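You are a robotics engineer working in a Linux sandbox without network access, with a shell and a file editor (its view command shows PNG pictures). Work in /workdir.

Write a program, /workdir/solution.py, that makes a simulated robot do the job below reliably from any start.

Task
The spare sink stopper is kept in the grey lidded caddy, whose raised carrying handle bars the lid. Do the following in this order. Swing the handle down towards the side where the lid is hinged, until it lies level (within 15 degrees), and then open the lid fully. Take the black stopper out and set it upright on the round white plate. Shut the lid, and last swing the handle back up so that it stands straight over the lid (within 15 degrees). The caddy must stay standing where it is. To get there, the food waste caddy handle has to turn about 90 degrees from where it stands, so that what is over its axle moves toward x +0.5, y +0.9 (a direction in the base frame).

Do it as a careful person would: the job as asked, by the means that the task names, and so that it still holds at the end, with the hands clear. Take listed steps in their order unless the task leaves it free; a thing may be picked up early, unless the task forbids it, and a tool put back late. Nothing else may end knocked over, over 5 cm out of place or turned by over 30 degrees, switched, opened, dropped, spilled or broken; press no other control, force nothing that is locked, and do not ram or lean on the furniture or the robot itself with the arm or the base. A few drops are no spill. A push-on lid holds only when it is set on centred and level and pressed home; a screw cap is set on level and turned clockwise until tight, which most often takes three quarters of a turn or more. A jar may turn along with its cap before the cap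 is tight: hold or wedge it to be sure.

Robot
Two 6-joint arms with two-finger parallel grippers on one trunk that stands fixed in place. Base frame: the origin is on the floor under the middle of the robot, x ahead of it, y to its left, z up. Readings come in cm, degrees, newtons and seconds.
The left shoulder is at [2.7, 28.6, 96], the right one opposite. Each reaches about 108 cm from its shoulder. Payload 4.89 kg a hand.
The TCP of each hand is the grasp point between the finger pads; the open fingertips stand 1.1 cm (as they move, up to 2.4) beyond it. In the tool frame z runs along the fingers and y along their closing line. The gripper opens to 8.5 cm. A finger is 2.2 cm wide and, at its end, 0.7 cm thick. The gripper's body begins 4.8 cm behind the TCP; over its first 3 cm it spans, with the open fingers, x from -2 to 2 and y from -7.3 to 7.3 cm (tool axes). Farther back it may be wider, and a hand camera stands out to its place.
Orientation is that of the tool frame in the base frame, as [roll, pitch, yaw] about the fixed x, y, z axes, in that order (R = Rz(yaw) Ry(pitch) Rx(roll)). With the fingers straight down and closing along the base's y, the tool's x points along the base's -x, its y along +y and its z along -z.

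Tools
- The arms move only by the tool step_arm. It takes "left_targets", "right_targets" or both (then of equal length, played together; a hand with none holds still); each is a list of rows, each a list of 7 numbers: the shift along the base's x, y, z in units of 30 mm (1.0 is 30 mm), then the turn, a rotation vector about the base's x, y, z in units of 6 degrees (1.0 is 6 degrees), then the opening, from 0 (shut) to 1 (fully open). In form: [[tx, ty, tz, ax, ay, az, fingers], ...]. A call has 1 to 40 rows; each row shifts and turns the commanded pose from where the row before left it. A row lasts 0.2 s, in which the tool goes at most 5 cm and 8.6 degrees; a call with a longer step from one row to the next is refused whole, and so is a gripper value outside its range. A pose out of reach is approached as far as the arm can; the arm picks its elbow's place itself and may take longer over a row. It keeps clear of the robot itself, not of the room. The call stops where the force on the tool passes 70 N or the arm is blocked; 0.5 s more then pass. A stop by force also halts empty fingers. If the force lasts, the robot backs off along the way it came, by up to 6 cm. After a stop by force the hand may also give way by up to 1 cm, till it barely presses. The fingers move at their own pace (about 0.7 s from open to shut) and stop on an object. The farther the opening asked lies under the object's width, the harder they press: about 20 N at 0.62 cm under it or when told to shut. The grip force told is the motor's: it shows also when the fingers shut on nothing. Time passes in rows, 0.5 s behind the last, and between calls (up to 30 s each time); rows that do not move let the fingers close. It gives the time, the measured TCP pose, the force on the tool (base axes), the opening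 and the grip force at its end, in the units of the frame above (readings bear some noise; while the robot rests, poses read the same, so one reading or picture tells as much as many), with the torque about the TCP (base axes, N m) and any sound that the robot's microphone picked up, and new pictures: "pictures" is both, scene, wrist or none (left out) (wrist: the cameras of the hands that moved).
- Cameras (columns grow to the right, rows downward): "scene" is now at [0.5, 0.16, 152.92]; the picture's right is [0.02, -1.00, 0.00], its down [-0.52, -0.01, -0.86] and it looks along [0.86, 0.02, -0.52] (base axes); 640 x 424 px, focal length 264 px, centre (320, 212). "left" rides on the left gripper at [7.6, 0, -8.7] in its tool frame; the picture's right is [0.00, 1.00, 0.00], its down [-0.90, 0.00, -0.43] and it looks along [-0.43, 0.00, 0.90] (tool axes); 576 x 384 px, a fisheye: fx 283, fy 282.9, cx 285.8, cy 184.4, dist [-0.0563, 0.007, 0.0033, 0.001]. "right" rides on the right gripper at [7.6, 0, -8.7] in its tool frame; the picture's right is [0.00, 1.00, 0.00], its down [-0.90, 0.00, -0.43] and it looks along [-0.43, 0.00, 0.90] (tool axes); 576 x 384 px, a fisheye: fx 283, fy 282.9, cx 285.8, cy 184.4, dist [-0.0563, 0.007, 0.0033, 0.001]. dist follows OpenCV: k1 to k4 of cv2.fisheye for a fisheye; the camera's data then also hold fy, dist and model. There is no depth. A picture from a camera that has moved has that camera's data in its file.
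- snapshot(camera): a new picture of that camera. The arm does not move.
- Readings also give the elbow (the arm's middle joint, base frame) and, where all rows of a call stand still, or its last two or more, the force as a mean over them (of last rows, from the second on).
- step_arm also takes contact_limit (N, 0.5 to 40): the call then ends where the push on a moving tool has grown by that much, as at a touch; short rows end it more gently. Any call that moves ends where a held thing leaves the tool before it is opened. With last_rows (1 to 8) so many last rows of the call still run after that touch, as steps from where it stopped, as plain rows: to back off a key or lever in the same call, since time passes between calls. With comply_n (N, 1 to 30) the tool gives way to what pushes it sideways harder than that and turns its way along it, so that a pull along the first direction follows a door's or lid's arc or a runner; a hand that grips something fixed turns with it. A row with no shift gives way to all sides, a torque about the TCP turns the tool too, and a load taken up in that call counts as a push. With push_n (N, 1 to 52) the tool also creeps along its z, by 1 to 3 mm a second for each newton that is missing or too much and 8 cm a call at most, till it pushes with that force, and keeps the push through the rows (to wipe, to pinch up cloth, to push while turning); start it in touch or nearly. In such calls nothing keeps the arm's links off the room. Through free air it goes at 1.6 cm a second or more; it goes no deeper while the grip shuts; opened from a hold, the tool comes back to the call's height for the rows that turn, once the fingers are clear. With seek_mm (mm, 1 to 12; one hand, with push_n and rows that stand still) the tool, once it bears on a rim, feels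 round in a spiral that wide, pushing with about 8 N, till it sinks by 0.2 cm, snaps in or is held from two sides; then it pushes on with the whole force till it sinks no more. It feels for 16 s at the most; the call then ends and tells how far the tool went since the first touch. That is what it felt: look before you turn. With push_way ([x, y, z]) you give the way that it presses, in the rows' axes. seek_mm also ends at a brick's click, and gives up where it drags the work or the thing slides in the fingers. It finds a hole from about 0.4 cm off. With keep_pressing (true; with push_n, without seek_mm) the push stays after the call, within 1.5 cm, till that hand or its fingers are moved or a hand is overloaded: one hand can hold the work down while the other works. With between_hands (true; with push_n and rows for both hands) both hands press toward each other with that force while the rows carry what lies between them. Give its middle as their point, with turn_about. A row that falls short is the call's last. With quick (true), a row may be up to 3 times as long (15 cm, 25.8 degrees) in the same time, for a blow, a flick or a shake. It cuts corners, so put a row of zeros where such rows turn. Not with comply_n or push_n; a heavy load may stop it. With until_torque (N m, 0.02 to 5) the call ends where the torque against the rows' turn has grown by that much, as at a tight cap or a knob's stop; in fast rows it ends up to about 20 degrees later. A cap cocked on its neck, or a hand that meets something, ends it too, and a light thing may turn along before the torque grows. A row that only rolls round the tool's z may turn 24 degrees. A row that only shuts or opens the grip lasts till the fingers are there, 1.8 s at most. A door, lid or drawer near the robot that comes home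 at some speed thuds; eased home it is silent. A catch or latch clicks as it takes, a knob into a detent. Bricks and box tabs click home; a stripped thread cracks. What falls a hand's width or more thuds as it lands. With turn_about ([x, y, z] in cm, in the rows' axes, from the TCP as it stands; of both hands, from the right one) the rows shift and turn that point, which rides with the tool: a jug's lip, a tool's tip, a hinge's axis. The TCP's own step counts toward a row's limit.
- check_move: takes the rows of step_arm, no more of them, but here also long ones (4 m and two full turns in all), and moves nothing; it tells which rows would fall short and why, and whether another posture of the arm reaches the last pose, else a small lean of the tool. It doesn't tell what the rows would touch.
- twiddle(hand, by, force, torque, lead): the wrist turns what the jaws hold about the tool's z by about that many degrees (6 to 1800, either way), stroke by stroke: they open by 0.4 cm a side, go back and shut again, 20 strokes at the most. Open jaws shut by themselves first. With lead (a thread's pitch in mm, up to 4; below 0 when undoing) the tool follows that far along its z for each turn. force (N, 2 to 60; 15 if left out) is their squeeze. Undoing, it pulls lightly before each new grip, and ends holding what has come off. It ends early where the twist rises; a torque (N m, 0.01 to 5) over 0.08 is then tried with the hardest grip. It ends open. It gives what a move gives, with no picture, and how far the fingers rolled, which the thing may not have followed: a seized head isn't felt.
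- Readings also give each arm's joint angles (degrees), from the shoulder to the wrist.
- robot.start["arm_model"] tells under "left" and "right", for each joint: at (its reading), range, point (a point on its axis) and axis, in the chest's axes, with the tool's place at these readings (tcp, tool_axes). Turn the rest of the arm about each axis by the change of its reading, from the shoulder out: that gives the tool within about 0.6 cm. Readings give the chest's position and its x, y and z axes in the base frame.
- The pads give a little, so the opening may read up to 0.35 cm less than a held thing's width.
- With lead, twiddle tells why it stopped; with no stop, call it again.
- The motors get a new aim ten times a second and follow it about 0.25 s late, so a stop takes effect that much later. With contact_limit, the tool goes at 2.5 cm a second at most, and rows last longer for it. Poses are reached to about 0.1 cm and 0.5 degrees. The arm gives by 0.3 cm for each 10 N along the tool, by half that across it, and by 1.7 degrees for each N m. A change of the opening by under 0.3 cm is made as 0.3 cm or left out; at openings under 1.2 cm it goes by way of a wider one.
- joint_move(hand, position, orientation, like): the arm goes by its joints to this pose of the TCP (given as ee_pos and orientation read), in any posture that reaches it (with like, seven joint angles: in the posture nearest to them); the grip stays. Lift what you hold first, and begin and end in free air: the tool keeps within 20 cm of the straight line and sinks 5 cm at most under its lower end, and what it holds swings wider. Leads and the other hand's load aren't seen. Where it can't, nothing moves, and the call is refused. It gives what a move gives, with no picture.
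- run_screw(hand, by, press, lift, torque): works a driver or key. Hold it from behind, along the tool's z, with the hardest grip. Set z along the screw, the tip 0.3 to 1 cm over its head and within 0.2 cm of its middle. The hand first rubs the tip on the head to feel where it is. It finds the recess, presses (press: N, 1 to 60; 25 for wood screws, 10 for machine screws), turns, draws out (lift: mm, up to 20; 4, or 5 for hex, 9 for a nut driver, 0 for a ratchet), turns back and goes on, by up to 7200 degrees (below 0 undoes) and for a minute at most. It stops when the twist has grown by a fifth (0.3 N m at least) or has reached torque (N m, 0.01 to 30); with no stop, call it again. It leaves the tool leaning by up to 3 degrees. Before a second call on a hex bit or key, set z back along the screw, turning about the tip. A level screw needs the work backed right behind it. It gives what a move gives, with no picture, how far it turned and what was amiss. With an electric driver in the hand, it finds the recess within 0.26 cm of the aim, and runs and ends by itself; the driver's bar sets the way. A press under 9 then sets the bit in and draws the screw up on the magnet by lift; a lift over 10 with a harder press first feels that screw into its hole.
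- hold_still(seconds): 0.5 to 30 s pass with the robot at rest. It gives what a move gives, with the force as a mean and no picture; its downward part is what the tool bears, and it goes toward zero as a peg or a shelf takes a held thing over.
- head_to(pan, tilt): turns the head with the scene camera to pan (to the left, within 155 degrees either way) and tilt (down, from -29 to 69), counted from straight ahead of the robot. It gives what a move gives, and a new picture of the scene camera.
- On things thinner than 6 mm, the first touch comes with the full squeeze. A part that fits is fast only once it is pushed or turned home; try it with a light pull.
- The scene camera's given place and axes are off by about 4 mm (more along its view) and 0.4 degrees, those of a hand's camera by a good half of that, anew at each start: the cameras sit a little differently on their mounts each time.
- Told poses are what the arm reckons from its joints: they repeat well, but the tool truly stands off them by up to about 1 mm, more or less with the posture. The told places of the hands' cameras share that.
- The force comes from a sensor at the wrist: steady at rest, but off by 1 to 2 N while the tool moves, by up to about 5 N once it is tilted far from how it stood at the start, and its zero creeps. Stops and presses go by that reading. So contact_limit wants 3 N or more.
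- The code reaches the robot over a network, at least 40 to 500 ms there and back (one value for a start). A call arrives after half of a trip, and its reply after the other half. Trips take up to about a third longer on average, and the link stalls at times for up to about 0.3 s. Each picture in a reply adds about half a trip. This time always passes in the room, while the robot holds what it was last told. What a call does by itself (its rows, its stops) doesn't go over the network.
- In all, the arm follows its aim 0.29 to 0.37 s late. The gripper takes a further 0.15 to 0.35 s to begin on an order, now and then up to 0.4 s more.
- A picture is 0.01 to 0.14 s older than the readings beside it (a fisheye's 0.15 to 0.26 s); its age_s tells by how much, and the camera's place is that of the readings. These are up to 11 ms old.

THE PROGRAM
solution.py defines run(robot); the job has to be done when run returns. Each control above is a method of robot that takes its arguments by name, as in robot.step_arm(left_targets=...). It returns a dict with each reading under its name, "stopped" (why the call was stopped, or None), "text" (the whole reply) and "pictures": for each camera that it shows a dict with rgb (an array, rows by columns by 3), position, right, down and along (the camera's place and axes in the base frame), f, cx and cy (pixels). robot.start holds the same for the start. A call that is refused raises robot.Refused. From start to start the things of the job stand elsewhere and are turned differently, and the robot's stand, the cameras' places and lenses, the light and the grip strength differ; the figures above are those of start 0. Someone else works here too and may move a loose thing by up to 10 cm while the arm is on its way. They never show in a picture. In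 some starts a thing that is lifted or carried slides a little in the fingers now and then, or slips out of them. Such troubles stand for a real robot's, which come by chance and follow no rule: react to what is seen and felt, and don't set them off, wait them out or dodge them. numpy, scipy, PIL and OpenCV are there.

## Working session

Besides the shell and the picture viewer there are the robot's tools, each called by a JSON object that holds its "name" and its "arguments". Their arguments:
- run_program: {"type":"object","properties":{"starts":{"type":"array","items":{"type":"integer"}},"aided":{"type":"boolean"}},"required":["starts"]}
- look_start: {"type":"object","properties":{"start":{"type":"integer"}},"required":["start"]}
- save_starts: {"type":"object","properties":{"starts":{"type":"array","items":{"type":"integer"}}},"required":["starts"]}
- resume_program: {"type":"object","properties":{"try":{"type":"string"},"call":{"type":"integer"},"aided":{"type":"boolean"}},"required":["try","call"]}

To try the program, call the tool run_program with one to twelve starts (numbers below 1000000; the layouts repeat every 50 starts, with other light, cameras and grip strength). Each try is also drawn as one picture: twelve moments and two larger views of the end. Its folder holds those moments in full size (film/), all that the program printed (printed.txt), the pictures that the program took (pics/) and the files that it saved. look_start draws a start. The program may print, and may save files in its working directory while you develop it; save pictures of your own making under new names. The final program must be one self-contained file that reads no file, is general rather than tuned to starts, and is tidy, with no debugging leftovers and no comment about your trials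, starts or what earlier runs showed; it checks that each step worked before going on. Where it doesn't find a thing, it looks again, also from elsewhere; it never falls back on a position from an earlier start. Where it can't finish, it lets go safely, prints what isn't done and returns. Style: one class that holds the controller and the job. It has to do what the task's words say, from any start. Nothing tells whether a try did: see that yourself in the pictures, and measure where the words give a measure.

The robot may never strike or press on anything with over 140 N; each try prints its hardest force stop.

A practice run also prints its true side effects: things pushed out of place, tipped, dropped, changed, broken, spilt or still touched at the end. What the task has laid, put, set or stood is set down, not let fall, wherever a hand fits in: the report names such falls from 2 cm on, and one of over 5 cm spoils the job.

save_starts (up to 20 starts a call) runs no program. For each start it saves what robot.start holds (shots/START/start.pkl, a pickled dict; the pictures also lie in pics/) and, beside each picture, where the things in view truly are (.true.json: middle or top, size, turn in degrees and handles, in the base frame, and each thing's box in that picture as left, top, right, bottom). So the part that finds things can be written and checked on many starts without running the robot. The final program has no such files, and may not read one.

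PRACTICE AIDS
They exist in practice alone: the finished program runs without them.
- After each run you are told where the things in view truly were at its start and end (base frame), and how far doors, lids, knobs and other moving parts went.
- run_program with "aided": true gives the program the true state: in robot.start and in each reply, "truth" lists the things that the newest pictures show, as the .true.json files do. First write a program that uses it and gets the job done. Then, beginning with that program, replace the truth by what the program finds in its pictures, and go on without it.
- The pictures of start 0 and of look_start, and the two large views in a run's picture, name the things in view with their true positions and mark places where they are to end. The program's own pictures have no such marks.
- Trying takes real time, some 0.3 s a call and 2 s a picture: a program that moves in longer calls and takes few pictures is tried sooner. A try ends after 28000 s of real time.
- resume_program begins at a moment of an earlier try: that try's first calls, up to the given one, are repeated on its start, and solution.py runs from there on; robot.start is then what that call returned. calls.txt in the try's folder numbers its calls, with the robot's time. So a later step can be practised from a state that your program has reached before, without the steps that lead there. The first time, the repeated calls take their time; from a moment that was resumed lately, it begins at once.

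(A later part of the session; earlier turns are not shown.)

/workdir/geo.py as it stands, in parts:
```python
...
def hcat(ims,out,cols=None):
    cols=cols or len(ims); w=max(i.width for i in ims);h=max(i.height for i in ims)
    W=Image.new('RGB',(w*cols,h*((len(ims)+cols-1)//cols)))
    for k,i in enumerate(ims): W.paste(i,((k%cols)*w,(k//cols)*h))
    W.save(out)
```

{"name": "run_program", "arguments": {"starts": [1,2,3,6,9,30], "aided": true}}

```text
start 1: the program ran to its end; ended at 141 s after 75 calls; force stops 0; side effects: none; picture: runs/006_start1/film.png
truly, at the start (base frame, cm): food waste caddy handle middle [62.0, 10.0, 116.9], turned to 0.0 degrees (shut -94.0, open 94.0); food waste caddy lid middle [62.0, 9.9, 111.0], turned to -0.0 degrees (shut 0.0, open 108.0); side plate middle [58.4, -18.1, 92.5], turned 162.0 degrees
truly, at the end (base frame, cm): food waste caddy handle middle [62.0, 10.0, 116.9], turned to -0.1 degrees (shut -94.0, open 94.0); food waste caddy lid middle [61.9, 9.9, 111.0], turned to -0.0 degrees (shut 0.0, open 108.0); sink stopper middle [59.0, -18.0, 93.1], turned -65.0 degrees; side plate middle [58.4, -18.1, 92.5], turned 162.0 degrees; food waste caddy middle [62.0, 10.0, 100.9], turned -30.0 degrees
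truly, parts that move: food waste caddy handle turns from -94 (shut) to 94 (open) degrees: 0 at the start, -94 to 0 on the way, -0.1 at the end; food waste caddy lid turns from 0 (shut) to 108 (open) degrees: -0 at the start, -0 to 108 on the way, -0 at the end; spray bottle trigger turns from 0 (shut) to 20 (open) degrees: -0 at the start, -0 to -0 on the way, -0 at the end; kettle switch turns from 0 (shut) to 14 (open) degrees: 0 at the start, 0 to 0 on the way, 0 at the end; kettle lid turns from 0 (shut) to 82 (open) degrees: -0 at the start, -0 to -0 on the way, -0 at the end; wall cupboard light button slides from 0 (shut) to 2 (open) mm: -0 at the start, -0 to -0 on the way, -0 at the end
 155.0]  
   snap at open lid left handle -94.0 [62.0, 10.0, 107.5] [0.87, -0.5, 0.0] lid 108.0 [66.8, 18.2, 110.4]
     plate [58.4, -18.1, 92.5] stopper {'centre': [59.0, -18.0, 93.1], 'yaw': -65.0, 'tilt': 0}
 left t 106.4 uvz [ -0.81  16.44 129.49] err [ 0.02 -0.06 -0.09] 0.5 F [1.2 0.9 0.6] w 3.01 0.0 q [-12.7, 0.3, 0.0, 96.7, 143.6, 43.7, 157.9]  
 left t 112.2 uvz [ -0.84 -10.14 114.32] err [-0.02  0.06 -0.04] 0.6 F [ 1.   1.9 -0.1] w 3.04 0.2 q [40.2, 19.6, 0.0, 112.5, 206.7, 128.2, 106.1]  
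 left t 116.2 uvz [ -0.85 -14.83 111.58] err [-0.02  0.01  0.06] 0.4 F [1.  1.9 0. ] w 3.01 0.1 q [46.4, 27.9, 0.0, 108.9, 215.8, 135.9, 97.7]  ['heard: thud']
   snap shut left handle -94.0 [62.0, 10.0, 107.5] [0.87, -0.5, 0.0] lid -0.0 [66.8, 18.2, 110.4]
     plate [58.4, -18.1, 92.5] stopper {'centre': [59.0, -18.0, 93.1], 'yaw': -65.0, 'tilt': 0}
 left t 122.3 uvz [-12.19   3.48 123.95] err [-0.01 -0.07  0.02] 0.2 F [0.8 0.6 0. ] w 8.48 0.0 q [7.5, -6.8, 0.0, 87.8, 96.7, 82.6, -24.1]  
   snap side_down left handle -94.0 [62.0, 10.0, 107.5] [0.87, -0.5, 0.0] lid -0.0 [66.8, 18.2, 110.4]
     plate [58.4, -18.1, 92.5] stopper {'centre': [59.0, -18.0, 93.1], 'yaw': -65.0, 'tilt': 0}
 left t 125.4 uvz [ -6.    18.55 111.69] err [-0.    0.06 -0.04] 0.2 F [1.2 0.1 0.6] w 3.01 0.2 q [-17.4, 21.0, 0.0, 74.9, 63.6, 45.7, -53.6]  
   snap before handle left handle -94.0 [62.0, 10.0, 107.5] [0.87, -0.5, 0.0] lid -0.0 [66.8, 18.2, 110.4]
     plate [58.4, -18.1, 92.5] stopper {'centre': [59.0, -18.0, 93.1], 'yaw': -65.0, 'tilt': 0}
 left t 127.6 uvz [ -4.22  13.14 107.26] err [-0.04 -0.07  0.01] 0.1 F [0.7 0.3 0.5] w 3.01 0.0 q [-12.8, 19.8, 0.0, 84.1, 75.5, 43.1, -48.0]  
grip left 2.21 0.0 F [0.8 0.4 0.4]
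 left t 134.8 uvz [ -4.1   -0.48 120.86] err [ 0.08 -0.03 -0.01] 0.2 F [ 0.4  0.7 -0.1] w 2.21 0.0 q [16.4, 5.1, 0.0, 80.1, 99.9, 87.6, -13.6]  
grip left 4.19 0.0 F [0.6 0.7 0. ]
 left t 138.8 uvz [-6.0000e+00  1.0000e-02  1.2766e+02] err [-0.01  0.01  0.02] 0.4 F [ 0.7  0.5 -0.2] w 4.19 0.0 q [14.9, 3.9, 0.0, 71.1, 89.7, 86.3, -14.3]  
 left t 140.8 uvz [-12.05   3.53 129.08] err [ 0.01 -0.02 -0.06] 0.2 F [ 1.   0.1 -0.1] w 8.51 0.0 q [7.5, -5.7, 0.0, 79.5, 90.5, 82.5, -24.2]  
   snap end left handle -0.1 [62.0, 10.0, 107.5] [0.87, -0.5, 0.0] lid -0.0 [66.7, 18.2, 110.4]
   snap end scene handle -0.1 [62.0, 10.0, 107.5] [0.87, -0.5, 0.0] lid -0.0 [66.7, 18.2, 110.4]
     plate [58.4, -18.1, 92.5] stopper {'centre': [59.0, -18.0, 93.1], 'yaw': -65.0, 'tilt': 0}

start 2: the program ran to its end; ended at 143 s after 75 calls; force stops 0; side effects: none; picture: runs/006_start2/film.png
truly, at the start (base frame, cm): food waste caddy handle middle [57.0, 10.0, 116.9], turned to 0.0 degrees (shut -94.0, open 94.0); food waste caddy lid middle [57.0, 9.9, 111.0], turned to -0.0 degrees (shut 0.0, open 108.0); side plate middle [43.8, -33.6, 92.5], turned 26.0 degrees
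truly, at the end (base frame, cm): food waste caddy handle middle [56.9, 9.8, 116.9], turned to -0.0 degrees (shut -94.0, open 94.0); food waste caddy lid middle [56.8, 9.7, 111.0], turned to -0.0 degrees (shut 0.0, open 108.0); sink stopper middle [43.8, -33.6, 93.1], turned -65.0 degrees; side plate middle [43.8, -33.6, 92.5], turned 26.0 degrees; food waste caddy middle [56.9, 9.8, 100.9], turned -30.0 degrees
truly, parts that move: food waste caddy handle turns from -94 (shut) to 94 (open) degrees: 0 at the start, -94 to 0 on the way, -0 at the end; food waste caddy lid turns from 0 (shut) to 108 (open) degrees: -0 at the start, -0 to 108 on the way, -0 at the end; spray bottle trigger turns from 0 (shut) to 20 (open) degrees: -0 at the start, -0 to -0 on the way, -0 at the end; kettle switch turns from 0 (shut) to 14 (open) degrees: 0 at the start, 0 to 0 on the way, 0 at the end; kettle lid turns from 0 (shut) to 82 (open) degrees: -0 at the start, -0 to -0 on the way, -0 at the end; wall cupboard light button slides from 0 (shut) to 2 (open) mm: -0 at the start, -0 to -0 on the way, -0 at the end
]  
   snap at open lid left handle -94.0 [57.0, 9.9, 107.5] [0.87, -0.5, 0.0] lid 108.0 [61.7, 18.2, 110.4]
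     plate [43.8, -33.6, 92.5] stopper {'centre': [43.8, -33.6, 93.1], 'yaw': -65.0, 'tilt': 0}
 left t 108.3 uvz [ -0.81  16.52 129.58] err [0.02 0.02 0.  ] 0.2 F [2.7 0.6 0.7] w 3.0 0.1 q [-14.3, -6.9, 0.0, 103.1, 141.3, 42.1, 155.8]  
 left t 114.1 uvz [ -0.84 -10.22 114.36] err [-0.02 -0.02  0.  ] 0.2 F [1.3 3.6 3.6] w 3.04 0.3 q [44.7, 17.2, 0.0, 116.7, 208.6, 132.6, 106.8]  
 left t 118.0 uvz [ -0.79 -14.82 111.46] err [ 0.03  0.01 -0.06] 0.3 F [1.6 3.8 4.4] w 3.0 0.1 q [50.8, 25.3, 0.0, 113.0, 215.4, 140.0, 99.9]  ['heard: thud']
   snap shut left handle -94.0 [57.0, 9.9, 107.5] [0.87, -0.5, 0.0] lid -0.0 [61.7, 18.2, 110.4]
     plate [43.8, -33.6, 92.5] stopper {'centre': [43.8, -33.6, 93.1], 'yaw': -65.0, 'tilt': 0}
 left t 124.2 uvz [-12.19   3.48 123.97] err [-0.01 -0.07  0.04] 0.5 F [ 1.2  0.3 -0.2] w 8.48 0.1 q [8.5, -13.2, 0.0, 93.0, 95.7, 82.7, -23.3]  
   snap side_down left handle -94.0 [57.0, 9.9, 107.5] [0.87, -0.5, 0.0] lid -0.0 [61.7, 18.2, 110.4]
     plate [43.8, -33.6, 92.5] stopper {'centre': [43.8, -33.6, 93.1], 'yaw': -65.0, 'tilt': 0}
 left t 127.5 uvz [ -6.01  18.48 111.76] err [-0.01  0.    0.03] 0.2 F [ 2.9 -2.5 -1.2] w 3.0 0.1 q [-18.8, 14.0, 0.0, 83.8, 64.7, 46.4, -55.4]  
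   snap before handle left handle -94.0 [57.0, 9.9, 107.5] [0.87, -0.5, 0.0] lid -0.0 [61.7, 18.2, 110.4]
     plate [43.8, -33.6, 92.5] stopper {'centre': [43.8, -33.6, 93.1], 'yaw': -65.0, 'tilt': 0}
 left t 129.4 uvz [ -4.16  13.27 107.24] err [ 0.02  0.05 -0.01] 0.7 F [ 2.8 -2.1 -1.8] w 3.0 0.2 q [-13.7, 13.2, 0.0, 92.5, 76.8, 43.9, -48.6]  
grip left 2.2 0.1 F [ 2.8 -2.2 -1.4]
 left t 136.5 uvz [ -4.16  -0.47 120.88] err [ 0.02 -0.02  0.01] 0.3 F [ 0.2  0.3 -0.2] w 2.2 0.0 q [18.3, -0.9, 0.0, 86.2, 100.3, 88.3, -11.5]  
grip left 4.28 0.1 F [ 0.3  0.6 -0.2]
 left t 140.4 uvz [-5.9800e+00 -1.0000e-02  1.2762e+02] err [ 0.01 -0.01 -0.02] 0.4 F [ 0.5  0.2 -0.4] w 4.28 0.1 q [16.7, -2.0, 0.0, 77.2, 89.9, 86.7, -13.3]  
 left t 142.4 uvz [-12.06   3.55 129.13] err [-0.01  0.01 -0.01] 0.2 F [ 0.9  0.1 -0.7] w 8.52 0.1 q [8.4, -11.8, 0.0, 84.5, 89.5, 82.5, -22.9]  
   snap end left handle -0.0 [56.9, 9.8, 107.5] [0.87, -0.49, 0.0] lid -0.0 [61.6, 18.1, 110.4]
   snap end scene handle -0.0 [56.9, 9.8, 107.5] [0.87, -0.49, 0.0] lid -0.0 [61.6, 18.1, 110.4]
     plate [43.8, -33.6, 92.5] stopper {'centre': [43.8, -33.6, 93.1], 'yaw': -65.0, 'tilt': 0}

start 3: the program ran to its end; ended at 143 s after 75 calls; force stops 0; side effects: none; picture: runs/006_start3/film.png
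truly, at the start (base frame, cm): food waste caddy handle middle [67.0, 5.0, 116.9], turned to 0.0 degrees (shut -94.0, open 94.0); food waste caddy lid middle [67.0, 4.9, 111.0], turned to -0.0 degrees (shut 0.0, open 108.0); side plate middle [50.7, -38.4, 92.5], turned -164.0 degrees
truly, at the end (base frame, cm): food waste caddy handle middle [66.9, 4.9, 116.9], turned to -0.0 degrees (shut -94.0, open 94.0); food waste caddy lid middle [66.8, 4.8, 111.0], turned to -0.0 degrees (shut 0.0, open 108.0); sink stopper middle [50.9, -38.4, 93.1], turned -65.0 degrees; side plate middle [50.7, -38.4, 92.5], turned -164.0 degrees; food waste caddy middle [66.9, 4.9, 100.9], turned -30.0 degrees
truly, parts that move: food waste caddy handle turns from -94 (shut) to 94 (open) degrees: 0 at the start, -94 to 0 on the way, -0 at the end; food waste caddy lid turns from 0 (shut) to 108 (open) degrees: -0 at the start, -0 to 108 on the way, -0 at the end; spray bottle trigger turns from 0 (shut) to 20 (open) degrees: -0 at the start, -0 to -0 on the way, -0 at the end; kettle switch turns from 0 (shut) to 14 (open) degrees: 0 at the start, 0 to 0 on the way, 0 at the end; kettle lid turns from 0 (shut) to 82 (open) degrees: -0 at the start, -0 to -0 on the way, -0 at the end; wall cupboard light button slides from 0 (shut) to 2 (open) mm: -0 at the start, -0 to -0 on the way, -0 at the end
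, 161.3]  
   snap at open lid left handle -94.0 [67.0, 4.9, 107.5] [0.87, -0.5, 0.0] lid 108.0 [71.7, 13.2, 110.4]
     plate [50.7, -38.4, 92.5] stopper {'centre': [50.9, -38.4, 93.1], 'yaw': -65.0, 'tilt': 0}
 left t 108.9 uvz [ -0.77  16.4  129.51] err [ 0.05 -0.1  -0.07] 0.4 F [ 2.  -2.1  0.2] w 3.01 0.1 q [-5.8, 8.8, 0.0, 88.2, 147.9, 48.9, 164.1]  
 left t 114.7 uvz [ -0.87 -10.13 114.42] err [-0.04  0.07  0.06] 0.4 F [-0.1 -2.6 -0.4] w 3.04 0.4 q [40.8, 27.6, 0.0, 100.3, 203.2, 128.5, 105.8]  
 left t 118.7 uvz [ -0.76 -14.88 111.52] err [ 0.06 -0.04  0.  ] 0.4 F [-0.1 -2.7 -0.8] w 3.01 0.0 q [46.3, 35.0, 0.0, 96.0, 209.4, 136.1, 98.1]  
   snap shut left handle -94.0 [67.0, 4.9, 107.5] [0.87, -0.5, 0.0] lid -0.0 [71.7, 13.2, 110.4]
     plate [50.7, -38.4, 92.5] stopper {'centre': [50.9, -38.4, 93.1], 'yaw': -65.0, 'tilt': 0}
 left t 124.8 uvz [-12.18   3.51 123.94] err [ 0.   -0.04  0.01] 0.2 F [ 0.6 -0.7  0. ] w 8.53 0.2 q [12.7, 2.7, 0.0, 78.8, 97.6, 84.1, -18.9]  
   snap side_down left handle -94.0 [67.0, 4.9, 107.5] [0.87, -0.5, 0.0] lid -0.0 [71.7, 13.2, 110.4]
     plate [50.7, -38.4, 92.5] stopper {'centre': [50.9, -38.4, 93.1], 'yaw': -65.0, 'tilt': 0}
 left t 128.0 uvz [ -5.99  18.49 111.72] err [ 0.    0.01 -0.01] 0.2 F [ 2.5 -1.1  1.2] w 3.01 0.0 q [-11.9, 27.3, 0.0, 66.7, 66.8, 43.0, -46.9]  
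   snap before handle left handle -94.0 [67.0, 4.9, 107.5] [0.87, -0.5, 0.0] lid -0.0 [71.7, 13.2, 110.4]
     plate [50.7, -38.4, 92.5] stopper {'centre': [50.9, -38.4, 93.1], 'yaw': -65.0, 'tilt': 0}
 left t 129.9 uvz [ -4.2   13.17 107.23] err [-0.01 -0.05 -0.02] 0.3 F [ 2.6 -1.1  1.8] w 3.01 0.1 q [-7.5, 26.7, 0.0, 75.4, 78.8, 40.8, -41.3]  
grip left 2.2 0.1 F [ 2.5 -1.5  1.7]
 left t 136.7 uvz [ -4.09  -0.47 120.86] err [ 0.09 -0.01 -0.01] 0.3 F [-0.1  0.2  0.2] w 2.2 0.1 q [19.8, 15.1, 0.0, 68.0, 97.9, 88.6, -10.3]  
grip left 4.31 0.1 F [-0.   0.1  0.3]
 left t 140.7 uvz [-5.9800e+00  4.0000e-02  1.2763e+02] err [ 0.01  0.04 -0.01] 0.3 F [ 0.6  0.1 -0.3] w 4.31 0.2 q [18.4, 14.0, 0.0, 59.5, 88.4, 87.0, -11.4]  
 left t 142.7 uvz [-12.06   3.47 129.14] err [-0.   -0.08  0.  ] 0.4 F [ 0.4 -0.1 -0.2] w 8.53 0.1 q [12.6, 3.9, 0.0, 70.1, 91.0, 83.9, -19.0]  
   snap end left handle -0.0 [66.9, 4.9, 107.5] [0.87, -0.49, 0.0] lid -0.0 [71.6, 13.1, 110.4]
   snap end scene handle -0.0 [66.9, 4.9, 107.5] [0.87, -0.49, 0.0] lid -0.0 [71.6, 13.1, 110.4]
     plate [50.7, -38.4, 92.5] stopper {'centre': [50.9, -38.4, 93.1], 'yaw': -65.0, 'tilt': 0}

start 6: the program ran to its end; ended at 146 s after 75 calls; force stops 0; side effects: none; picture: runs/006_start6/film.png
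truly, at the start (base frame, cm): food waste caddy handle middle [57.0, 15.0, 116.9], turned to 0.0 degrees (shut -94.0, open 94.0); food waste caddy lid middle [57.0, 14.9, 111.0], turned to -0.0 degrees (shut 0.0, open 108.0); side plate middle [39.9, -30.8, 92.5], turned -88.0 degrees
truly, at the end (base frame, cm): food waste caddy handle middle [56.5, 14.3, 116.9], turned to -0.4 degrees (shut -94.0, open 94.0); food waste caddy lid middle [56.4, 14.2, 111.0], turned to -0.0 degrees (shut 0.0, open 108.0); sink stopper middle [40.4, -30.6, 93.1], turned -65.0 degrees; side plate middle [39.9, -30.8, 92.5], turned -88.0 degrees; food waste caddy middle [56.5, 14.3, 100.9], turned -30.0 degrees
truly, parts that move: food waste caddy handle turns from -94 (shut) to 94 (open) degrees: 0 at the start, -94 to 0 on the way, -0.4 at the end; food waste caddy lid turns from 0 (shut) to 108 (open) degrees: -0 at the start, -0 to 108 on the way, -0 at the end; spray bottle trigger turns from 0 (shut) to 20 (open) degrees: -0 at the start, -0 to -0 on the way, -0 at the end; kettle switch turns from 0 (shut) to 14 (open) degrees: 0 at the start, 0 to 0 on the way, 0 at the end; kettle lid turns from 0 (shut) to 82 (open) degrees: -0 at the start, -0 to -0 on the way, -0 at the end; wall cupboard light button slides from 0 (shut) to 2 (open) mm: -0 at the start, -0 to -0 on the way, -0 at the end
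146.0]  
   snap at open lid left handle -94.0 [56.6, 14.4, 107.5] [0.86, -0.51, 0.0] lid 108.0 [61.4, 22.6, 110.4]
     plate [39.9, -30.8, 92.5] stopper {'centre': [40.4, -30.6, 93.1], 'yaw': -65.0, 'tilt': 0}
 left t 112.0 uvz [ -0.81  16.5  129.55] err [ 0.02 -0.   -0.03] 0.4 F [1.  1.6 0.1] w 2.95 0.1 q [-20.4, -8.6, 0.0, 103.4, 134.7, 38.5, 148.9]  
 left t 117.8 uvz [ -0.84 -10.18 114.4 ] err [-0.01  0.02  0.04] 0.2 F [-0.5  2.1 -0.8] w 2.95 0.4 q [40.5, 12.4, 0.0, 123.1, 210.8, 128.6, 105.7]  
 left t 121.9 uvz [ -0.73 -14.82 111.55] err [0.1  0.02 0.03] 0.5 F [ 0.5  2.  -1.2] w 2.95 0.1 q [47.3, 20.9, 0.0, 120.0, 218.6, 136.4, 98.9]  
   snap shut left handle -94.0 [56.6, 14.4, 107.5] [0.86, -0.51, 0.0] lid -0.0 [61.4, 22.6, 110.4]
     plate [39.9, -30.8, 92.5] stopper {'centre': [40.4, -30.6, 93.1], 'yaw': -65.0, 'tilt': 0}
 left t 128.1 uvz [-12.22   3.49 123.89] err [-0.04 -0.07 -0.04] 0.4 F [-0.1  0.  -0.6] w 8.48 0.0 q [1.8, -16.3, 0.0, 95.0, 93.6, 81.0, -30.0]  
   snap side_down left handle -94.0 [56.6, 14.4, 107.5] [0.86, -0.51, 0.0] lid -0.0 [61.4, 22.6, 110.4]
     plate [39.9, -30.8, 92.5] stopper {'centre': [40.4, -30.6, 93.1], 'yaw': -65.0, 'tilt': 0}
 left t 131.2 uvz [ -5.99  18.46 111.8 ] err [ 0.   -0.02  0.07] 0.4 F [1.7 1.4 0.4] w 2.95 0.1 q [-23.0, 14.9, 0.0, 82.0, 60.1, 48.9, -60.0]  
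   snap before handle left handle -94.0 [56.6, 14.4, 107.5] [0.86, -0.51, 0.0] lid -0.0 [61.4, 22.6, 110.4]
     plate [39.9, -30.8, 92.5] stopper {'centre': [40.4, -30.6, 93.1], 'yaw': -65.0, 'tilt': 0}
 left t 133.2 uvz [ -4.16  13.22 107.21] err [ 0.02  0.01 -0.04] 0.4 F [1.6 1.7 0. ] w 2.95 0.1 q [-18.3, 13.1, 0.0, 91.9, 72.2, 45.9, -54.7]  
grip left 2.16 0.0 F [1.3 1.8 0. ]
 left t 140.1 uvz [ -4.21  -0.45 120.9 ] err [-0.03  0.01  0.03] 0.3 F [-0.5  0.6 -0.1] w 2.16 0.0 q [12.8, -4.8, 0.0, 89.8, 99.8, 86.4, -16.7]  
grip left 4.28 0.0 F [-0.8  0.7 -0.2]
 left t 144.0 uvz [-5.9400e+00  1.0000e-02  1.2757e+02] err [ 0.05  0.01 -0.07] 0.3 F [-0.4  0.2 -0.8] w 4.28 0.0 q [11.2, -5.6, 0.0, 80.5, 89.2, 85.5, -18.1]  
 left t 145.9 uvz [-12.14   3.52 129.14] err [-0.08 -0.02  0.  ] 0.3 F [-0.6 -0.2 -0.1] w 8.53 0.1 q [1.4, -15.2, 0.0, 86.9, 87.7, 80.4, -30.0]  
   snap end left handle -0.4 [56.5, 14.3, 107.5] [0.87, -0.5, 0.0] lid -0.0 [61.2, 22.5, 110.4]
   snap end scene handle -0.4 [56.5, 14.3, 107.5] [0.87, -0.5, 0.0] lid -0.0 [61.2, 22.5, 110.4]
     plate [39.9, -30.8, 92.5] stopper {'centre': [40.4, -30.6, 93.1], 'yaw': -65.0, 'tilt': 0}

start 9: the program ran to its end; ended at 142 s after 75 calls; force stops 0; side effects: none; picture: runs/006_start9/film.png
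truly, at the start (base frame, cm): food waste caddy handle middle [62.0, 15.0, 116.9], turned to 0.0 degrees (shut -94.0, open 94.0); food waste caddy lid middle [62.0, 14.9, 111.0], turned to -0.0 degrees (shut 0.0, open 108.0); side plate middle [65.0, -13.9, 92.5], turned -111.0 degrees
truly, at the end (base frame, cm): food waste caddy handle middle [62.0, 14.9, 116.9], turned to 0.0 degrees (shut -94.0, open 94.0); food waste caddy lid middle [61.9, 14.8, 111.0], turned to -0.0 degrees (shut 0.0, open 108.0); sink stopper middle [65.6, -13.7, 93.1], turned -65.0 degrees; side plate middle [65.0, -13.9, 92.5], turned -111.0 degrees; food waste caddy middle [62.0, 14.9, 100.9], turned -30.0 degrees
truly, parts that move: food waste caddy handle turns from -94 (shut) to 94 (open) degrees: 0 at the start, -94 to 0 on the way, 0 at the end; food waste caddy lid turns from 0 (shut) to 108 (open) degrees: -0 at the start, -0 to 108 on the way, -0 at the end; spray bottle trigger turns from 0 (shut) to 20 (open) degrees: -0 at the start, -0 to -0 on the way, -0 at the end; kettle switch turns from 0 (shut) to 14 (open) degrees: 0 at the start, 0 to 0 on the way, 0 at the end; kettle lid turns from 0 (shut) to 82 (open) degrees: -0 at the start, -0 to -0 on the way, -0 at the end; wall cupboard light button slides from 0 (shut) to 2 (open) mm: -0 at the start, -0 to -0 on the way, -0 at the end
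1, 148.7]  
   snap at open lid left handle -94.0 [62.0, 15.0, 107.5] [0.87, -0.5, 0.0] lid 108.0 [66.8, 23.2, 110.4]
     plate [65.0, -13.9, 92.5] stopper {'centre': [65.6, -13.7, 93.1], 'yaw': -65.0, 'tilt': 0}
 left t 107.4 uvz [ -0.84  16.52 129.53] err [-0.02  0.02 -0.05] 0.2 F [-0.1 -1.6 -1.8] w 3.0 0.1 q [-19.0, -0.6, 0.0, 96.5, 136.9, 38.9, 150.5]  
 left t 113.2 uvz [ -0.88 -10.16 114.4 ] err [-0.05  0.04  0.04] 0.5 F [ 0.2 -1.8 -2. ] w 3.04 0.2 q [35.1, 15.4, 0.0, 118.9, 210.3, 123.5, 104.4]  
 left t 117.2 uvz [ -0.82 -14.82 111.47] err [ 0.01  0.01 -0.05] 0.4 F [ 0.5 -1.1 -2.1] w 3.0 0.0 q [41.8, 23.5, 0.0, 116.4, 219.3, 131.1, 96.7]  
   snap shut left handle -94.0 [62.0, 15.0, 107.5] [0.87, -0.5, 0.0] lid -0.0 [66.8, 23.2, 110.4]
     plate [65.0, -13.9, 92.5] stopper {'centre': [65.6, -13.7, 93.1], 'yaw': -65.0, 'tilt': 0}
 left t 123.4 uvz [-12.19   3.41 124.02] err [-0.01 -0.14  0.09] 0.3 F [ 0.4 -1.1 -2.1] w 8.47 0.0 q [0.9, -9.5, 0.0, 89.8, 95.3, 81.0, -30.4]  
   snap side_down left handle -94.0 [62.0, 15.0, 107.5] [0.87, -0.5, 0.0] lid -0.0 [66.8, 23.2, 110.4]
     plate [65.0, -13.9, 92.5] stopper {'centre': [65.6, -13.7, 93.1], 'yaw': -65.0, 'tilt': 0}
 left t 126.6 uvz [ -6.01  18.47 111.72] err [-0.02 -0.01 -0.01] 0.3 F [-0.2 -2.7 -0.4] w 3.0 0.0 q [-21.8, 22.1, 0.0, 72.7, 59.4, 47.8, -58.7]  
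   snap before handle left handle -94.0 [62.0, 15.0, 107.5] [0.87, -0.5, 0.0] lid -0.0 [66.8, 23.2, 110.4]
     plate [65.0, -13.9, 92.5] stopper {'centre': [65.6, -13.7, 93.1], 'yaw': -65.0, 'tilt': 0}
 left t 128.6 uvz [ -4.19  13.24 107.23] err [-0.01  0.03 -0.02] 0.3 F [-0.1 -2.7 -0.4] w 3.0 0.1 q [-17.3, 20.5, 0.0, 82.3, 70.4, 45.5, -53.5]  
grip left 2.2 0.0 F [-0.1 -2.7 -0.3]
 left t 135.6 uvz [ -4.16  -0.49 120.89] err [ 0.02 -0.03  0.02] 0.1 F [-0.5  0.1 -1.3] w 2.2 0.1 q [10.9, 1.6, 0.0, 83.6, 99.8, 86.1, -18.7]  
grip left 4.28 0.0 F [-0.2 -0.  -1.1]
 left t 139.9 uvz [-6.0300e+00  6.0000e-02  1.2763e+02] err [-0.04  0.06 -0.01] 0.3 F [ 0.7 -0.8 -1.5] w 4.31 0.2 q [9.1, 0.9, 0.0, 74.1, 88.8, 84.9, -20.2]  
 left t 142.0 uvz [-12.04   3.5  129.07] err [ 0.01 -0.05 -0.07] 0.3 F [ 0.3 -1.  -1. ] w 8.51 0.2 q [0.5, -8.3, 0.0, 81.5, 88.9, 80.1, -30.9]  
   snap end left handle 0.0 [62.0, 14.9, 107.5] [0.87, -0.5, 0.0] lid -0.0 [66.7, 23.2, 110.4]
   snap end scene handle 0.0 [62.0, 14.9, 107.5] [0.87, -0.5, 0.0] lid -0.0 [66.7, 23.2, 110.4]
     plate [65.0, -13.9, 92.5] stopper {'centre': [65.6, -13.7, 93.1], 'yaw': -65.0, 'tilt': 0}

start 30: the program ran to its end; ended at 153 s after 75 calls; force stops 0; side effects: none; picture: runs/006_start30/film.png
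truly, at the start (base frame, cm): food waste caddy handle middle [57.0, 5.0, 116.9], turned to 0.0 degrees (shut -94.0, open 94.0); food waste caddy lid middle [57.0, 4.9, 111.0], turned to -0.0 degrees (shut 0.0, open 108.0); side plate middle [47.2, -24.1, 92.5], turned 44.0 degrees
truly, at the end (base frame, cm): food waste caddy handle middle [57.0, 4.9, 116.9], turned to -0.2 degrees (shut -94.0, open 94.0); food waste caddy lid middle [56.9, 4.8, 111.0], turned to -0.0 degrees (shut 0.0, open 108.0); sink stopper middle [47.7, -23.8, 93.1], turned -65.0 degrees; side plate middle [47.2, -24.1, 92.5], turned 44.0 degrees; food waste caddy middle [57.0, 4.9, 100.9], turned -30.0 degrees
truly, parts that move: food waste caddy handle turns from -94 (shut) to 94 (open) degrees: 0 at the start, -94 to 0 on the way, -0.2 at the end; food waste caddy lid turns from 0 (shut) to 108 (open) degrees: -0 at the start, -0 to 108 on the way, -0 at the end; spray bottle trigger turns from 0 (shut) to 20 (open) degrees: -0 at the start, -0 to -0 on the way, -0 at the end; kettle switch turns from 0 (shut) to 14 (open) degrees: 0 at the start, 0 to 0 on the way, 0 at the end; kettle lid turns from 0 (shut) to 82 (open) degrees: -0 at the start, -0 to -0 on the way, -0 at the end; wall cupboard light button slides from 0 (shut) to 2 (open) mm: -0 at the start, -0 to -0 on the way, -0 at the end
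46.2, 159.8]  
   snap at open lid left handle -94.0 [57.0, 5.0, 107.5] [0.87, -0.5, 0.0] lid 108.0 [61.7, 13.2, 110.4]
     plate [47.2, -24.1, 92.5] stopper {'centre': [47.7, -23.8, 93.1], 'yaw': -65.0, 'tilt': 0}
 left t 116.2 uvz [ -0.83  16.5  129.65] err [-0.   -0.    0.07] 0.2 F [-2.1  0.4  1. ] w 3.05 0.1 q [-7.7, -5.2, 0.0, 102.3, 146.7, 46.9, 162.2]  
 left t 122.1 uvz [ -0.84 -10.22 114.32] err [-0.02 -0.02 -0.04] 0.5 F [-0.   2.4  0.3] w 3.05 0.5 q [49.0, 22.0, 0.0, 109.5, 205.0, 137.1, 108.6]  
 left t 126.2 uvz [ -0.76 -14.82 111.5 ] err [ 0.06  0.02 -0.02] 0.2 F [0.8 2.2 0.1] w 3.05 0.1 q [54.3, 29.7, 0.0, 105.2, 211.1, 143.4, 101.2]  ['heard: thud']
   snap shut left handle -94.0 [57.0, 5.0, 107.5] [0.87, -0.5, 0.0] lid -0.0 [61.7, 13.2, 110.4]
     plate [47.2, -24.1, 92.5] stopper {'centre': [47.7, -23.8, 93.1], 'yaw': -65.0, 'tilt': 0}
 left t 132.7 uvz [-12.25   3.44 124.01] err [-0.07 -0.11  0.08] 0.6 F [0.2 0.3 0.3] w 8.53 0.0 q [15.4, -9.6, 0.0, 90.2, 97.0, 84.6, -16.8]  
   snap side_down left handle -94.0 [57.0, 5.0, 107.5] [0.87, -0.5, 0.0] lid -0.0 [61.7, 13.2, 110.4]
     plate [47.2, -24.1, 92.5] stopper {'centre': [47.7, -23.8, 93.1], 'yaw': -65.0, 'tilt': 0}
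 left t 136.1 uvz [ -5.93  18.59 111.61] err [ 0.07  0.1  -0.12] 0.1 F [-3.2 -0.5 -0.3] w 3.0 0.0 q [-14.1, 13.4, 0.0, 85.7, 70.0, 44.0, -49.4]  
   snap before handle left handle -94.0 [57.0, 5.0, 107.5] [0.87, -0.5, 0.0] lid -0.0 [61.7, 13.2, 110.4]
     plate [47.2, -24.1, 92.5] stopper {'centre': [47.7, -23.8, 93.1], 'yaw': -65.0, 'tilt': 0}
 left t 138.4 uvz [ -4.17  13.23 107.3 ] err [0.01 0.01 0.05] 0.2 F [-3.6 -0.4 -0.6] w 3.0 0.0 q [-8.9, 13.4, 0.0, 93.4, 82.0, 41.4, -43.1]  
grip left 2.2 0.1 F [-3.7  0.  -0.8]
 left t 145.4 uvz [ -4.14  -0.49 120.92] err [ 0.04 -0.03  0.05] 0.5 F [0.5 0.7 0.6] w 2.2 0.0 q [23.6, 3.1, 0.0, 82.2, 100.5, 89.8, -6.3]  
grip left 4.28 0.0 F [0.4 0.6 0.4]
 left t 149.8 uvz [-6.040e+00  1.000e-02  1.276e+02] err [-0.04  0.01 -0.04] 0.2 F [-0.3 -0.1  0.3] w 4.28 0.0 q [22.0, 1.9, 0.0, 73.4, 90.2, 87.9, -7.9]  
 left t 151.8 uvz [-12.02   3.54 129.17] err [ 0.03 -0.    0.03] 0.2 F [-0.6  1.   0.7] w 8.53 0.0 q [15.5, -8.3, 0.0, 81.9, 91.2, 84.8, -16.2]  
   snap end left handle -0.2 [57.0, 4.9, 107.5] [0.87, -0.5, 0.0] lid -0.0 [61.7, 13.2, 110.4]
   snap end scene handle -0.2 [57.0, 4.9, 107.5] [0.87, -0.5, 0.0] lid -0.0 [61.7, 13.2, 110.4]
     plate [47.2, -24.1, 92.5] stopper {'centre': [47.7, -23.8, 93.1], 'yaw': -65.0, 'tilt': 0}
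```

```bash
cd /workdir; for s in 6 2; do echo == $s; grep -E "snap|heard|STOP" runs/006_start$s/printed.txt | grep -v "scene handle" | sed -E 's/q \[[^]]*\]//; s/\[0.8[0-9], -0.[0-9]+, 0.0\]//' | cut -c1-150 | head -22; done; grep -h -E "heard" runs/006_start*/printed.txt | sed -E 's/q \[[^]]*\]//' | cut -c1-160; grep -h "tip z" runs/006*/printed.txt | awk '{print $NF}' | tr '\n' ' '; grep -h "^grip right" runs/006*/printed.txt | cut -c1-22 | tr '\n' ' '; python3 -c "
import pickle,glob
for f in sorted(glob.glob('runs/006*/db.pkl')):
    db=pickle.load(open(f,'rb')); print(f,[ (d['truth']['sink stopper']['centre'],d['truth']['sink stopper']['yaw']) for d in db if d['tag'] in('in0','lifted') and d['cam']=='right'])
"
```

```text
== 6
   snap s1 left handle 0.0 [57.0, 15.0, 107.5]  lid -0.0 [61.8, 23.2, 110.4]
   snap s2 left handle 0.0 [57.0, 15.0, 107.5]  lid -0.0 [61.8, 23.2, 110.4]
   snap s3 left handle 0.0 [57.0, 15.0, 107.5]  lid -0.0 [61.8, 23.2, 110.4]
   snap side_down left handle -94.0 [56.5, 14.4, 107.5]  lid -0.0 [61.4, 22.6, 110.4]
   snap top_down left handle -94.0 [56.5, 14.4, 107.5]  lid -0.0 [61.4, 22.6, 110.4]
   snap before tab left handle -94.0 [56.5, 14.4, 107.5]  lid -0.0 [61.4, 22.6, 110.4]
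   snap lift left handle -94.0 [56.5, 14.4, 107.5]  lid 7.1 [61.4, 22.6, 110.4]
   snap open left handle -94.0 [56.5, 14.4, 107.5]  lid 108.0 [61.4, 22.6, 110.4]
   snap plate right handle -94.0 [56.5, 14.4, 107.5]  lid 108.0 [61.4, 22.6, 110.4]
   snap in0 right handle -94.0 [56.5, 14.4, 107.5]  lid 108.0 [61.4, 22.6, 110.4]
   snap in1 right handle -94.0 [56.5, 14.4, 107.5]  lid 108.0 [61.4, 22.6, 110.4]
   snap in2 right handle -94.0 [56.5, 14.4, 107.5]  lid 108.0 [61.4, 22.6, 110.4]
 right t 77.8 uvz [-0.25  0.21 95.22] err [-0.06 -0.03  0.84] 0.1 F [ 0.3 -0.1  0.2] w 3.0 0.1  STOP stopped in row 10 (right hand): the force on the 
   snap lifted right handle -94.0 [56.6, 14.4, 107.5]  lid 108.0 [61.4, 22.6, 110.4]
   snap lifted left handle -94.0 [56.6, 14.4, 107.5]  lid 108.0 [61.4, 22.6, 110.4]
   snap over plate right handle -94.0 [56.6, 14.4, 107.5]  lid 108.0 [61.4, 22.6, 110.4]
 right t 94.0 uvz [  7.93 -47.26  95.55] err [0.07 0.05 1.17] 0.1 F [0.2 0.  0.3] w 0.43 17.9  STOP stopped in row 12 (right hand): the force on the t
   snap placed right handle -94.0 [56.6, 14.4, 107.5]  lid 108.0 [61.4, 22.6, 110.4]
   snap open left handle -94.0 [56.6, 14.4, 107.5]  lid 108.0 [61.4, 22.6, 110.4]
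   snap at open lid left handle -94.0 [56.6, 14.4, 107.5]  lid 108.0 [61.4, 22.6, 110.4]
   snap shut left handle -94.0 [56.6, 14.4, 107.5]  lid -0.0 [61.4, 22.6, 110.4]
   snap side_down left handle -94.0 [56.6, 14.4, 107.5]  lid -0.0 [61.4, 22.6, 110.4]
== 2
   snap s1 left handle 0.0 [57.0, 10.0, 107.5]  lid -0.0 [61.8, 18.2, 110.4]
   snap s2 left handle 0.0 [57.0, 10.0, 107.5]  lid -0.0 [61.8, 18.2, 110.4]
   snap s3 left handle 0.0 [57.0, 10.0, 107.5]  lid -0.0 [61.8, 18.2, 110.4]
   snap side_down left handle -94.0 [57.0, 9.9, 107.5]  lid -0.0 [61.7, 18.2, 110.4]
   snap top_down left handle -94.0 [57.0, 9.9, 107.5]  lid -0.0 [61.7, 18.2, 110.4]
   snap before tab left handle -94.0 [57.0, 9.9, 107.5]  lid -0.0 [61.7, 18.2, 110.4]
   snap lift left handle -94.0 [57.0, 9.9, 107.5]  lid 7.4 [61.7, 18.2, 110.4]
   snap open left handle -94.0 [57.0, 9.9, 107.5]  lid 108.0 [61.7, 18.2, 110.4]
   snap plate right handle -94.0 [57.0, 9.9, 107.5]  lid 108.0 [61.7, 18.2, 110.4]
   snap in0 right handle -94.0 [57.0, 9.9, 107.5]  lid 108.0 [61.7, 18.2, 110.4]
   snap in1 right handle -94.0 [57.0, 9.9, 107.5]  lid 108.0 [61.7, 18.2, 110.4]
   snap in2 right handle -94.0 [57.0, 9.9, 107.5]  lid 108.0 [61.7, 18.2, 110.4]
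 right t 74.2 uvz [-0.27  0.21 95.26] err [0.   0.02 0.88] 0.2 F [-0.9 -0.3  0.4] w 2.96 0.3  STOP stopped in row 9 (right hand): the force on the too
   snap lifted right handle -94.0 [57.0, 9.9, 107.5]  lid 108.0 [61.7, 18.2, 110.4]
   snap lifted left handle -94.0 [57.0, 9.9, 107.5]  lid 108.0 [61.7, 18.2, 110.4]
   snap over plate right handle -94.0 [57.0, 9.9, 107.5]  lid 108.0 [61.7, 18.2, 110.4]
 right t 89.6 uvz [ 10.04 -44.05  96.47] err [-0.    0.03  2.09] 0.3 F [-0.3 -0.1 -0.2] w 0.4 31.8  STOP stopped in row 9 (right hand): the force on t
   snap placed right handle -94.0 [57.0, 9.9, 107.5]  lid 108.0 [61.7, 18.2, 110.4]
   snap open left handle -94.0 [57.0, 9.9, 107.5]  lid 108.0 [61.7, 18.2, 110.4]
   snap at open lid left handle -94.0 [57.0, 9.9, 107.5]  lid 108.0 [61.7, 18.2, 110.4]
 left t 118.0 uvz [ -0.79 -14.82 111.46] err [ 0.03  0.01 -0.06] 0.3 F [1.6 3.8 4.4] w 3.0 0.1   ['heard: thud']
   snap shut left handle -94.0 [57.0, 9.9, 107.5]  lid -0.0 [61.7, 18.2, 110.4]
 left t 116.2 uvz [ -0.85 -14.83 111.58] err [-0.02  0.01  0.06] 0.4 F [1.  1.9 0. ] w 3.01 0.1   ['heard: thud']
 left t 118.0 uvz [ -0.79 -14.82 111.46] err [ 0.03  0.01 -0.06] 0.3 F [1.6 3.8 4.4] w 3.0 0.1   ['heard: thud']
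 left t 126.2 uvz [ -0.76 -14.82 111.5 ] err [ 0.06  0.02 -0.02] 0.2 F [0.8 2.2 0.1] w 3.05 0.1   ['heard: thud']
92.74455152] ] 92.88278091] 94.09278091] 92.90278091] 93.24278091] 92.86454066] 93.16335664] 92.84336025] 93.17394322] 92.87279177] 93.20277729] grip right 0.4 23.6 F  grip right 2.59 0.0 F  grip right 0.4 32.3 F  grip right 2.6 0.0 F [ grip right 0.4 37.1 F  grip right 2.6 0.0 F [ grip right 0.45 19.7 F grip right 2.6 0.1 F [ grip right 0.43 18.3 F grip right 2.6 0.1 F [ grip right 0.4 29.2 F  grip right 2.6 0.1 F [ runs/006_start1/db.pkl [([62.0, 10.0, 92.8], -90.0), ([62.6, 10.2, 115.1], -64.0)]
runs/006_start2/db.pkl [([57.0, 9.9, 92.8], -90.0), ([57.1, 9.9, 114.9], -64.0)]
runs/006_start3/db.pkl [([67.0, 4.9, 92.8], -90.0), ([67.2, 4.9, 114.9], -65.0)]
runs/006_start30/db.pkl [([57.0, 5.0, 92.8], -90.0), ([57.5, 5.1, 115.1], -65.0)]
runs/006_start6/db.pkl [([56.6, 14.4, 92.8], -90.0), ([57.1, 14.6, 115.0], -64.0)]
runs/006_start9/db.pkl [([62.0, 15.0, 92.8], -90.0), ([62.5, 15.2, 115.0], -64.0)]
```

```bash
cd /workdir; sed -n 8,18p runs/006_start6/printed.txt | cut -c1-200; sed -n 8,14p runs/006_start6/calls.txt | cut -c1-250; ls runs/006_start6/film; python3 -c "
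import pickle,numpy as np
from geo import *
ims=[]
for s in [2,1]:
  db=pickle.load(open(f'runs/006_start{s}/db.pkl','rb'))
  for d in db:
    if (d['tag'],d['cam']) in [('over plate','right'),('lifted','left'),('lift','left')]: ims.append(Image.fromarray(d['pic']['rgb']))
hcat(ims,'v/a.png',3)
"
```

```text
 left t 11.4 uvz [-5.9900e+00  9.0000e-02  1.2756e+02] err [ 0.01  0.09 -0.08] 0.2 F [-0.3 -0.1 -0.4] w 8.53 0.1 q [10.1, -5.6, 0.0, 80.5, 89.2, 85.0, -19.1]  
   snap s3 left handle 0.0 [57.0, 15.0, 107.5] [0.87, -0.5, 0.0] lid -0.0 [61.8, 23.2, 110.4]
     plate [39.9, -30.8, 92.5] stopper {}
 left t 13.4 uvz [-4.2300e+00  1.0000e-02  1.2088e+02] err [-0.05  0.01  0.  ] 0.1 F [-0.8 -0.6  0.2] w 4.24 0.1 q [10.9, -4.7, 0.0, 89.7, 99.2, 85.1, -18.4]  
grip left 2.24 0.1 F [-0.7 -0.3 -0.2]
 left t 20.1 uvz [ -4.02  13.46 109.38] err [0.16 0.25 1.45] 3.4 F [ 7.7  5.4 38.8] w 7.71 22.5 q [-19.3, 14.1, 0.0, 87.8, 66.4, 45.1, -56.3]  
grip left 8.25 20.8 F [ 5.4  4.7 34.1]
 left t 28.4 uvz [ -6.18  18.14 111.  ] err [-0.19 -0.26 -1.28] 2.1 F [1.3 0.6 0. ] w 3.04 0.1 q [-22.7, 14.1, 0.0, 83.3, 64.0, 50.8, -59.0]  
 left t 31.2 uvz [-12.21   3.6  123.97] err [-0.02  0.05  0.04] 0.4 F [-0.1  0.  -0.3] w 8.53 0.1 q [1.1, -16.0, 0.0, 94.7, 93.8, 81.5, -30.2]  
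   snap side_down left handle -94.0 [56.5, 14.4, 107.5] [0.86, -0.51, 0.0] lid -0.0 [61.4, 22.6, 110.4]
     plate [39.9, -30.8, 92.5] stopper {}
8 13.4 s step_arm
9 15.7 s step_arm
10 20.1 s step_arm
11 26.6 s step_arm
12 28.4 s step_arm
13 31.2 s step_arm
14 31.4 s snapshot
00_0s.png
01_11s.png
02_27s.png
03_40s.png
04_58s.png
05_67s.png
06_85s.png
07_96s.png
08_109s.png
09_128s.png
10_144s.png
11_146s.png
```

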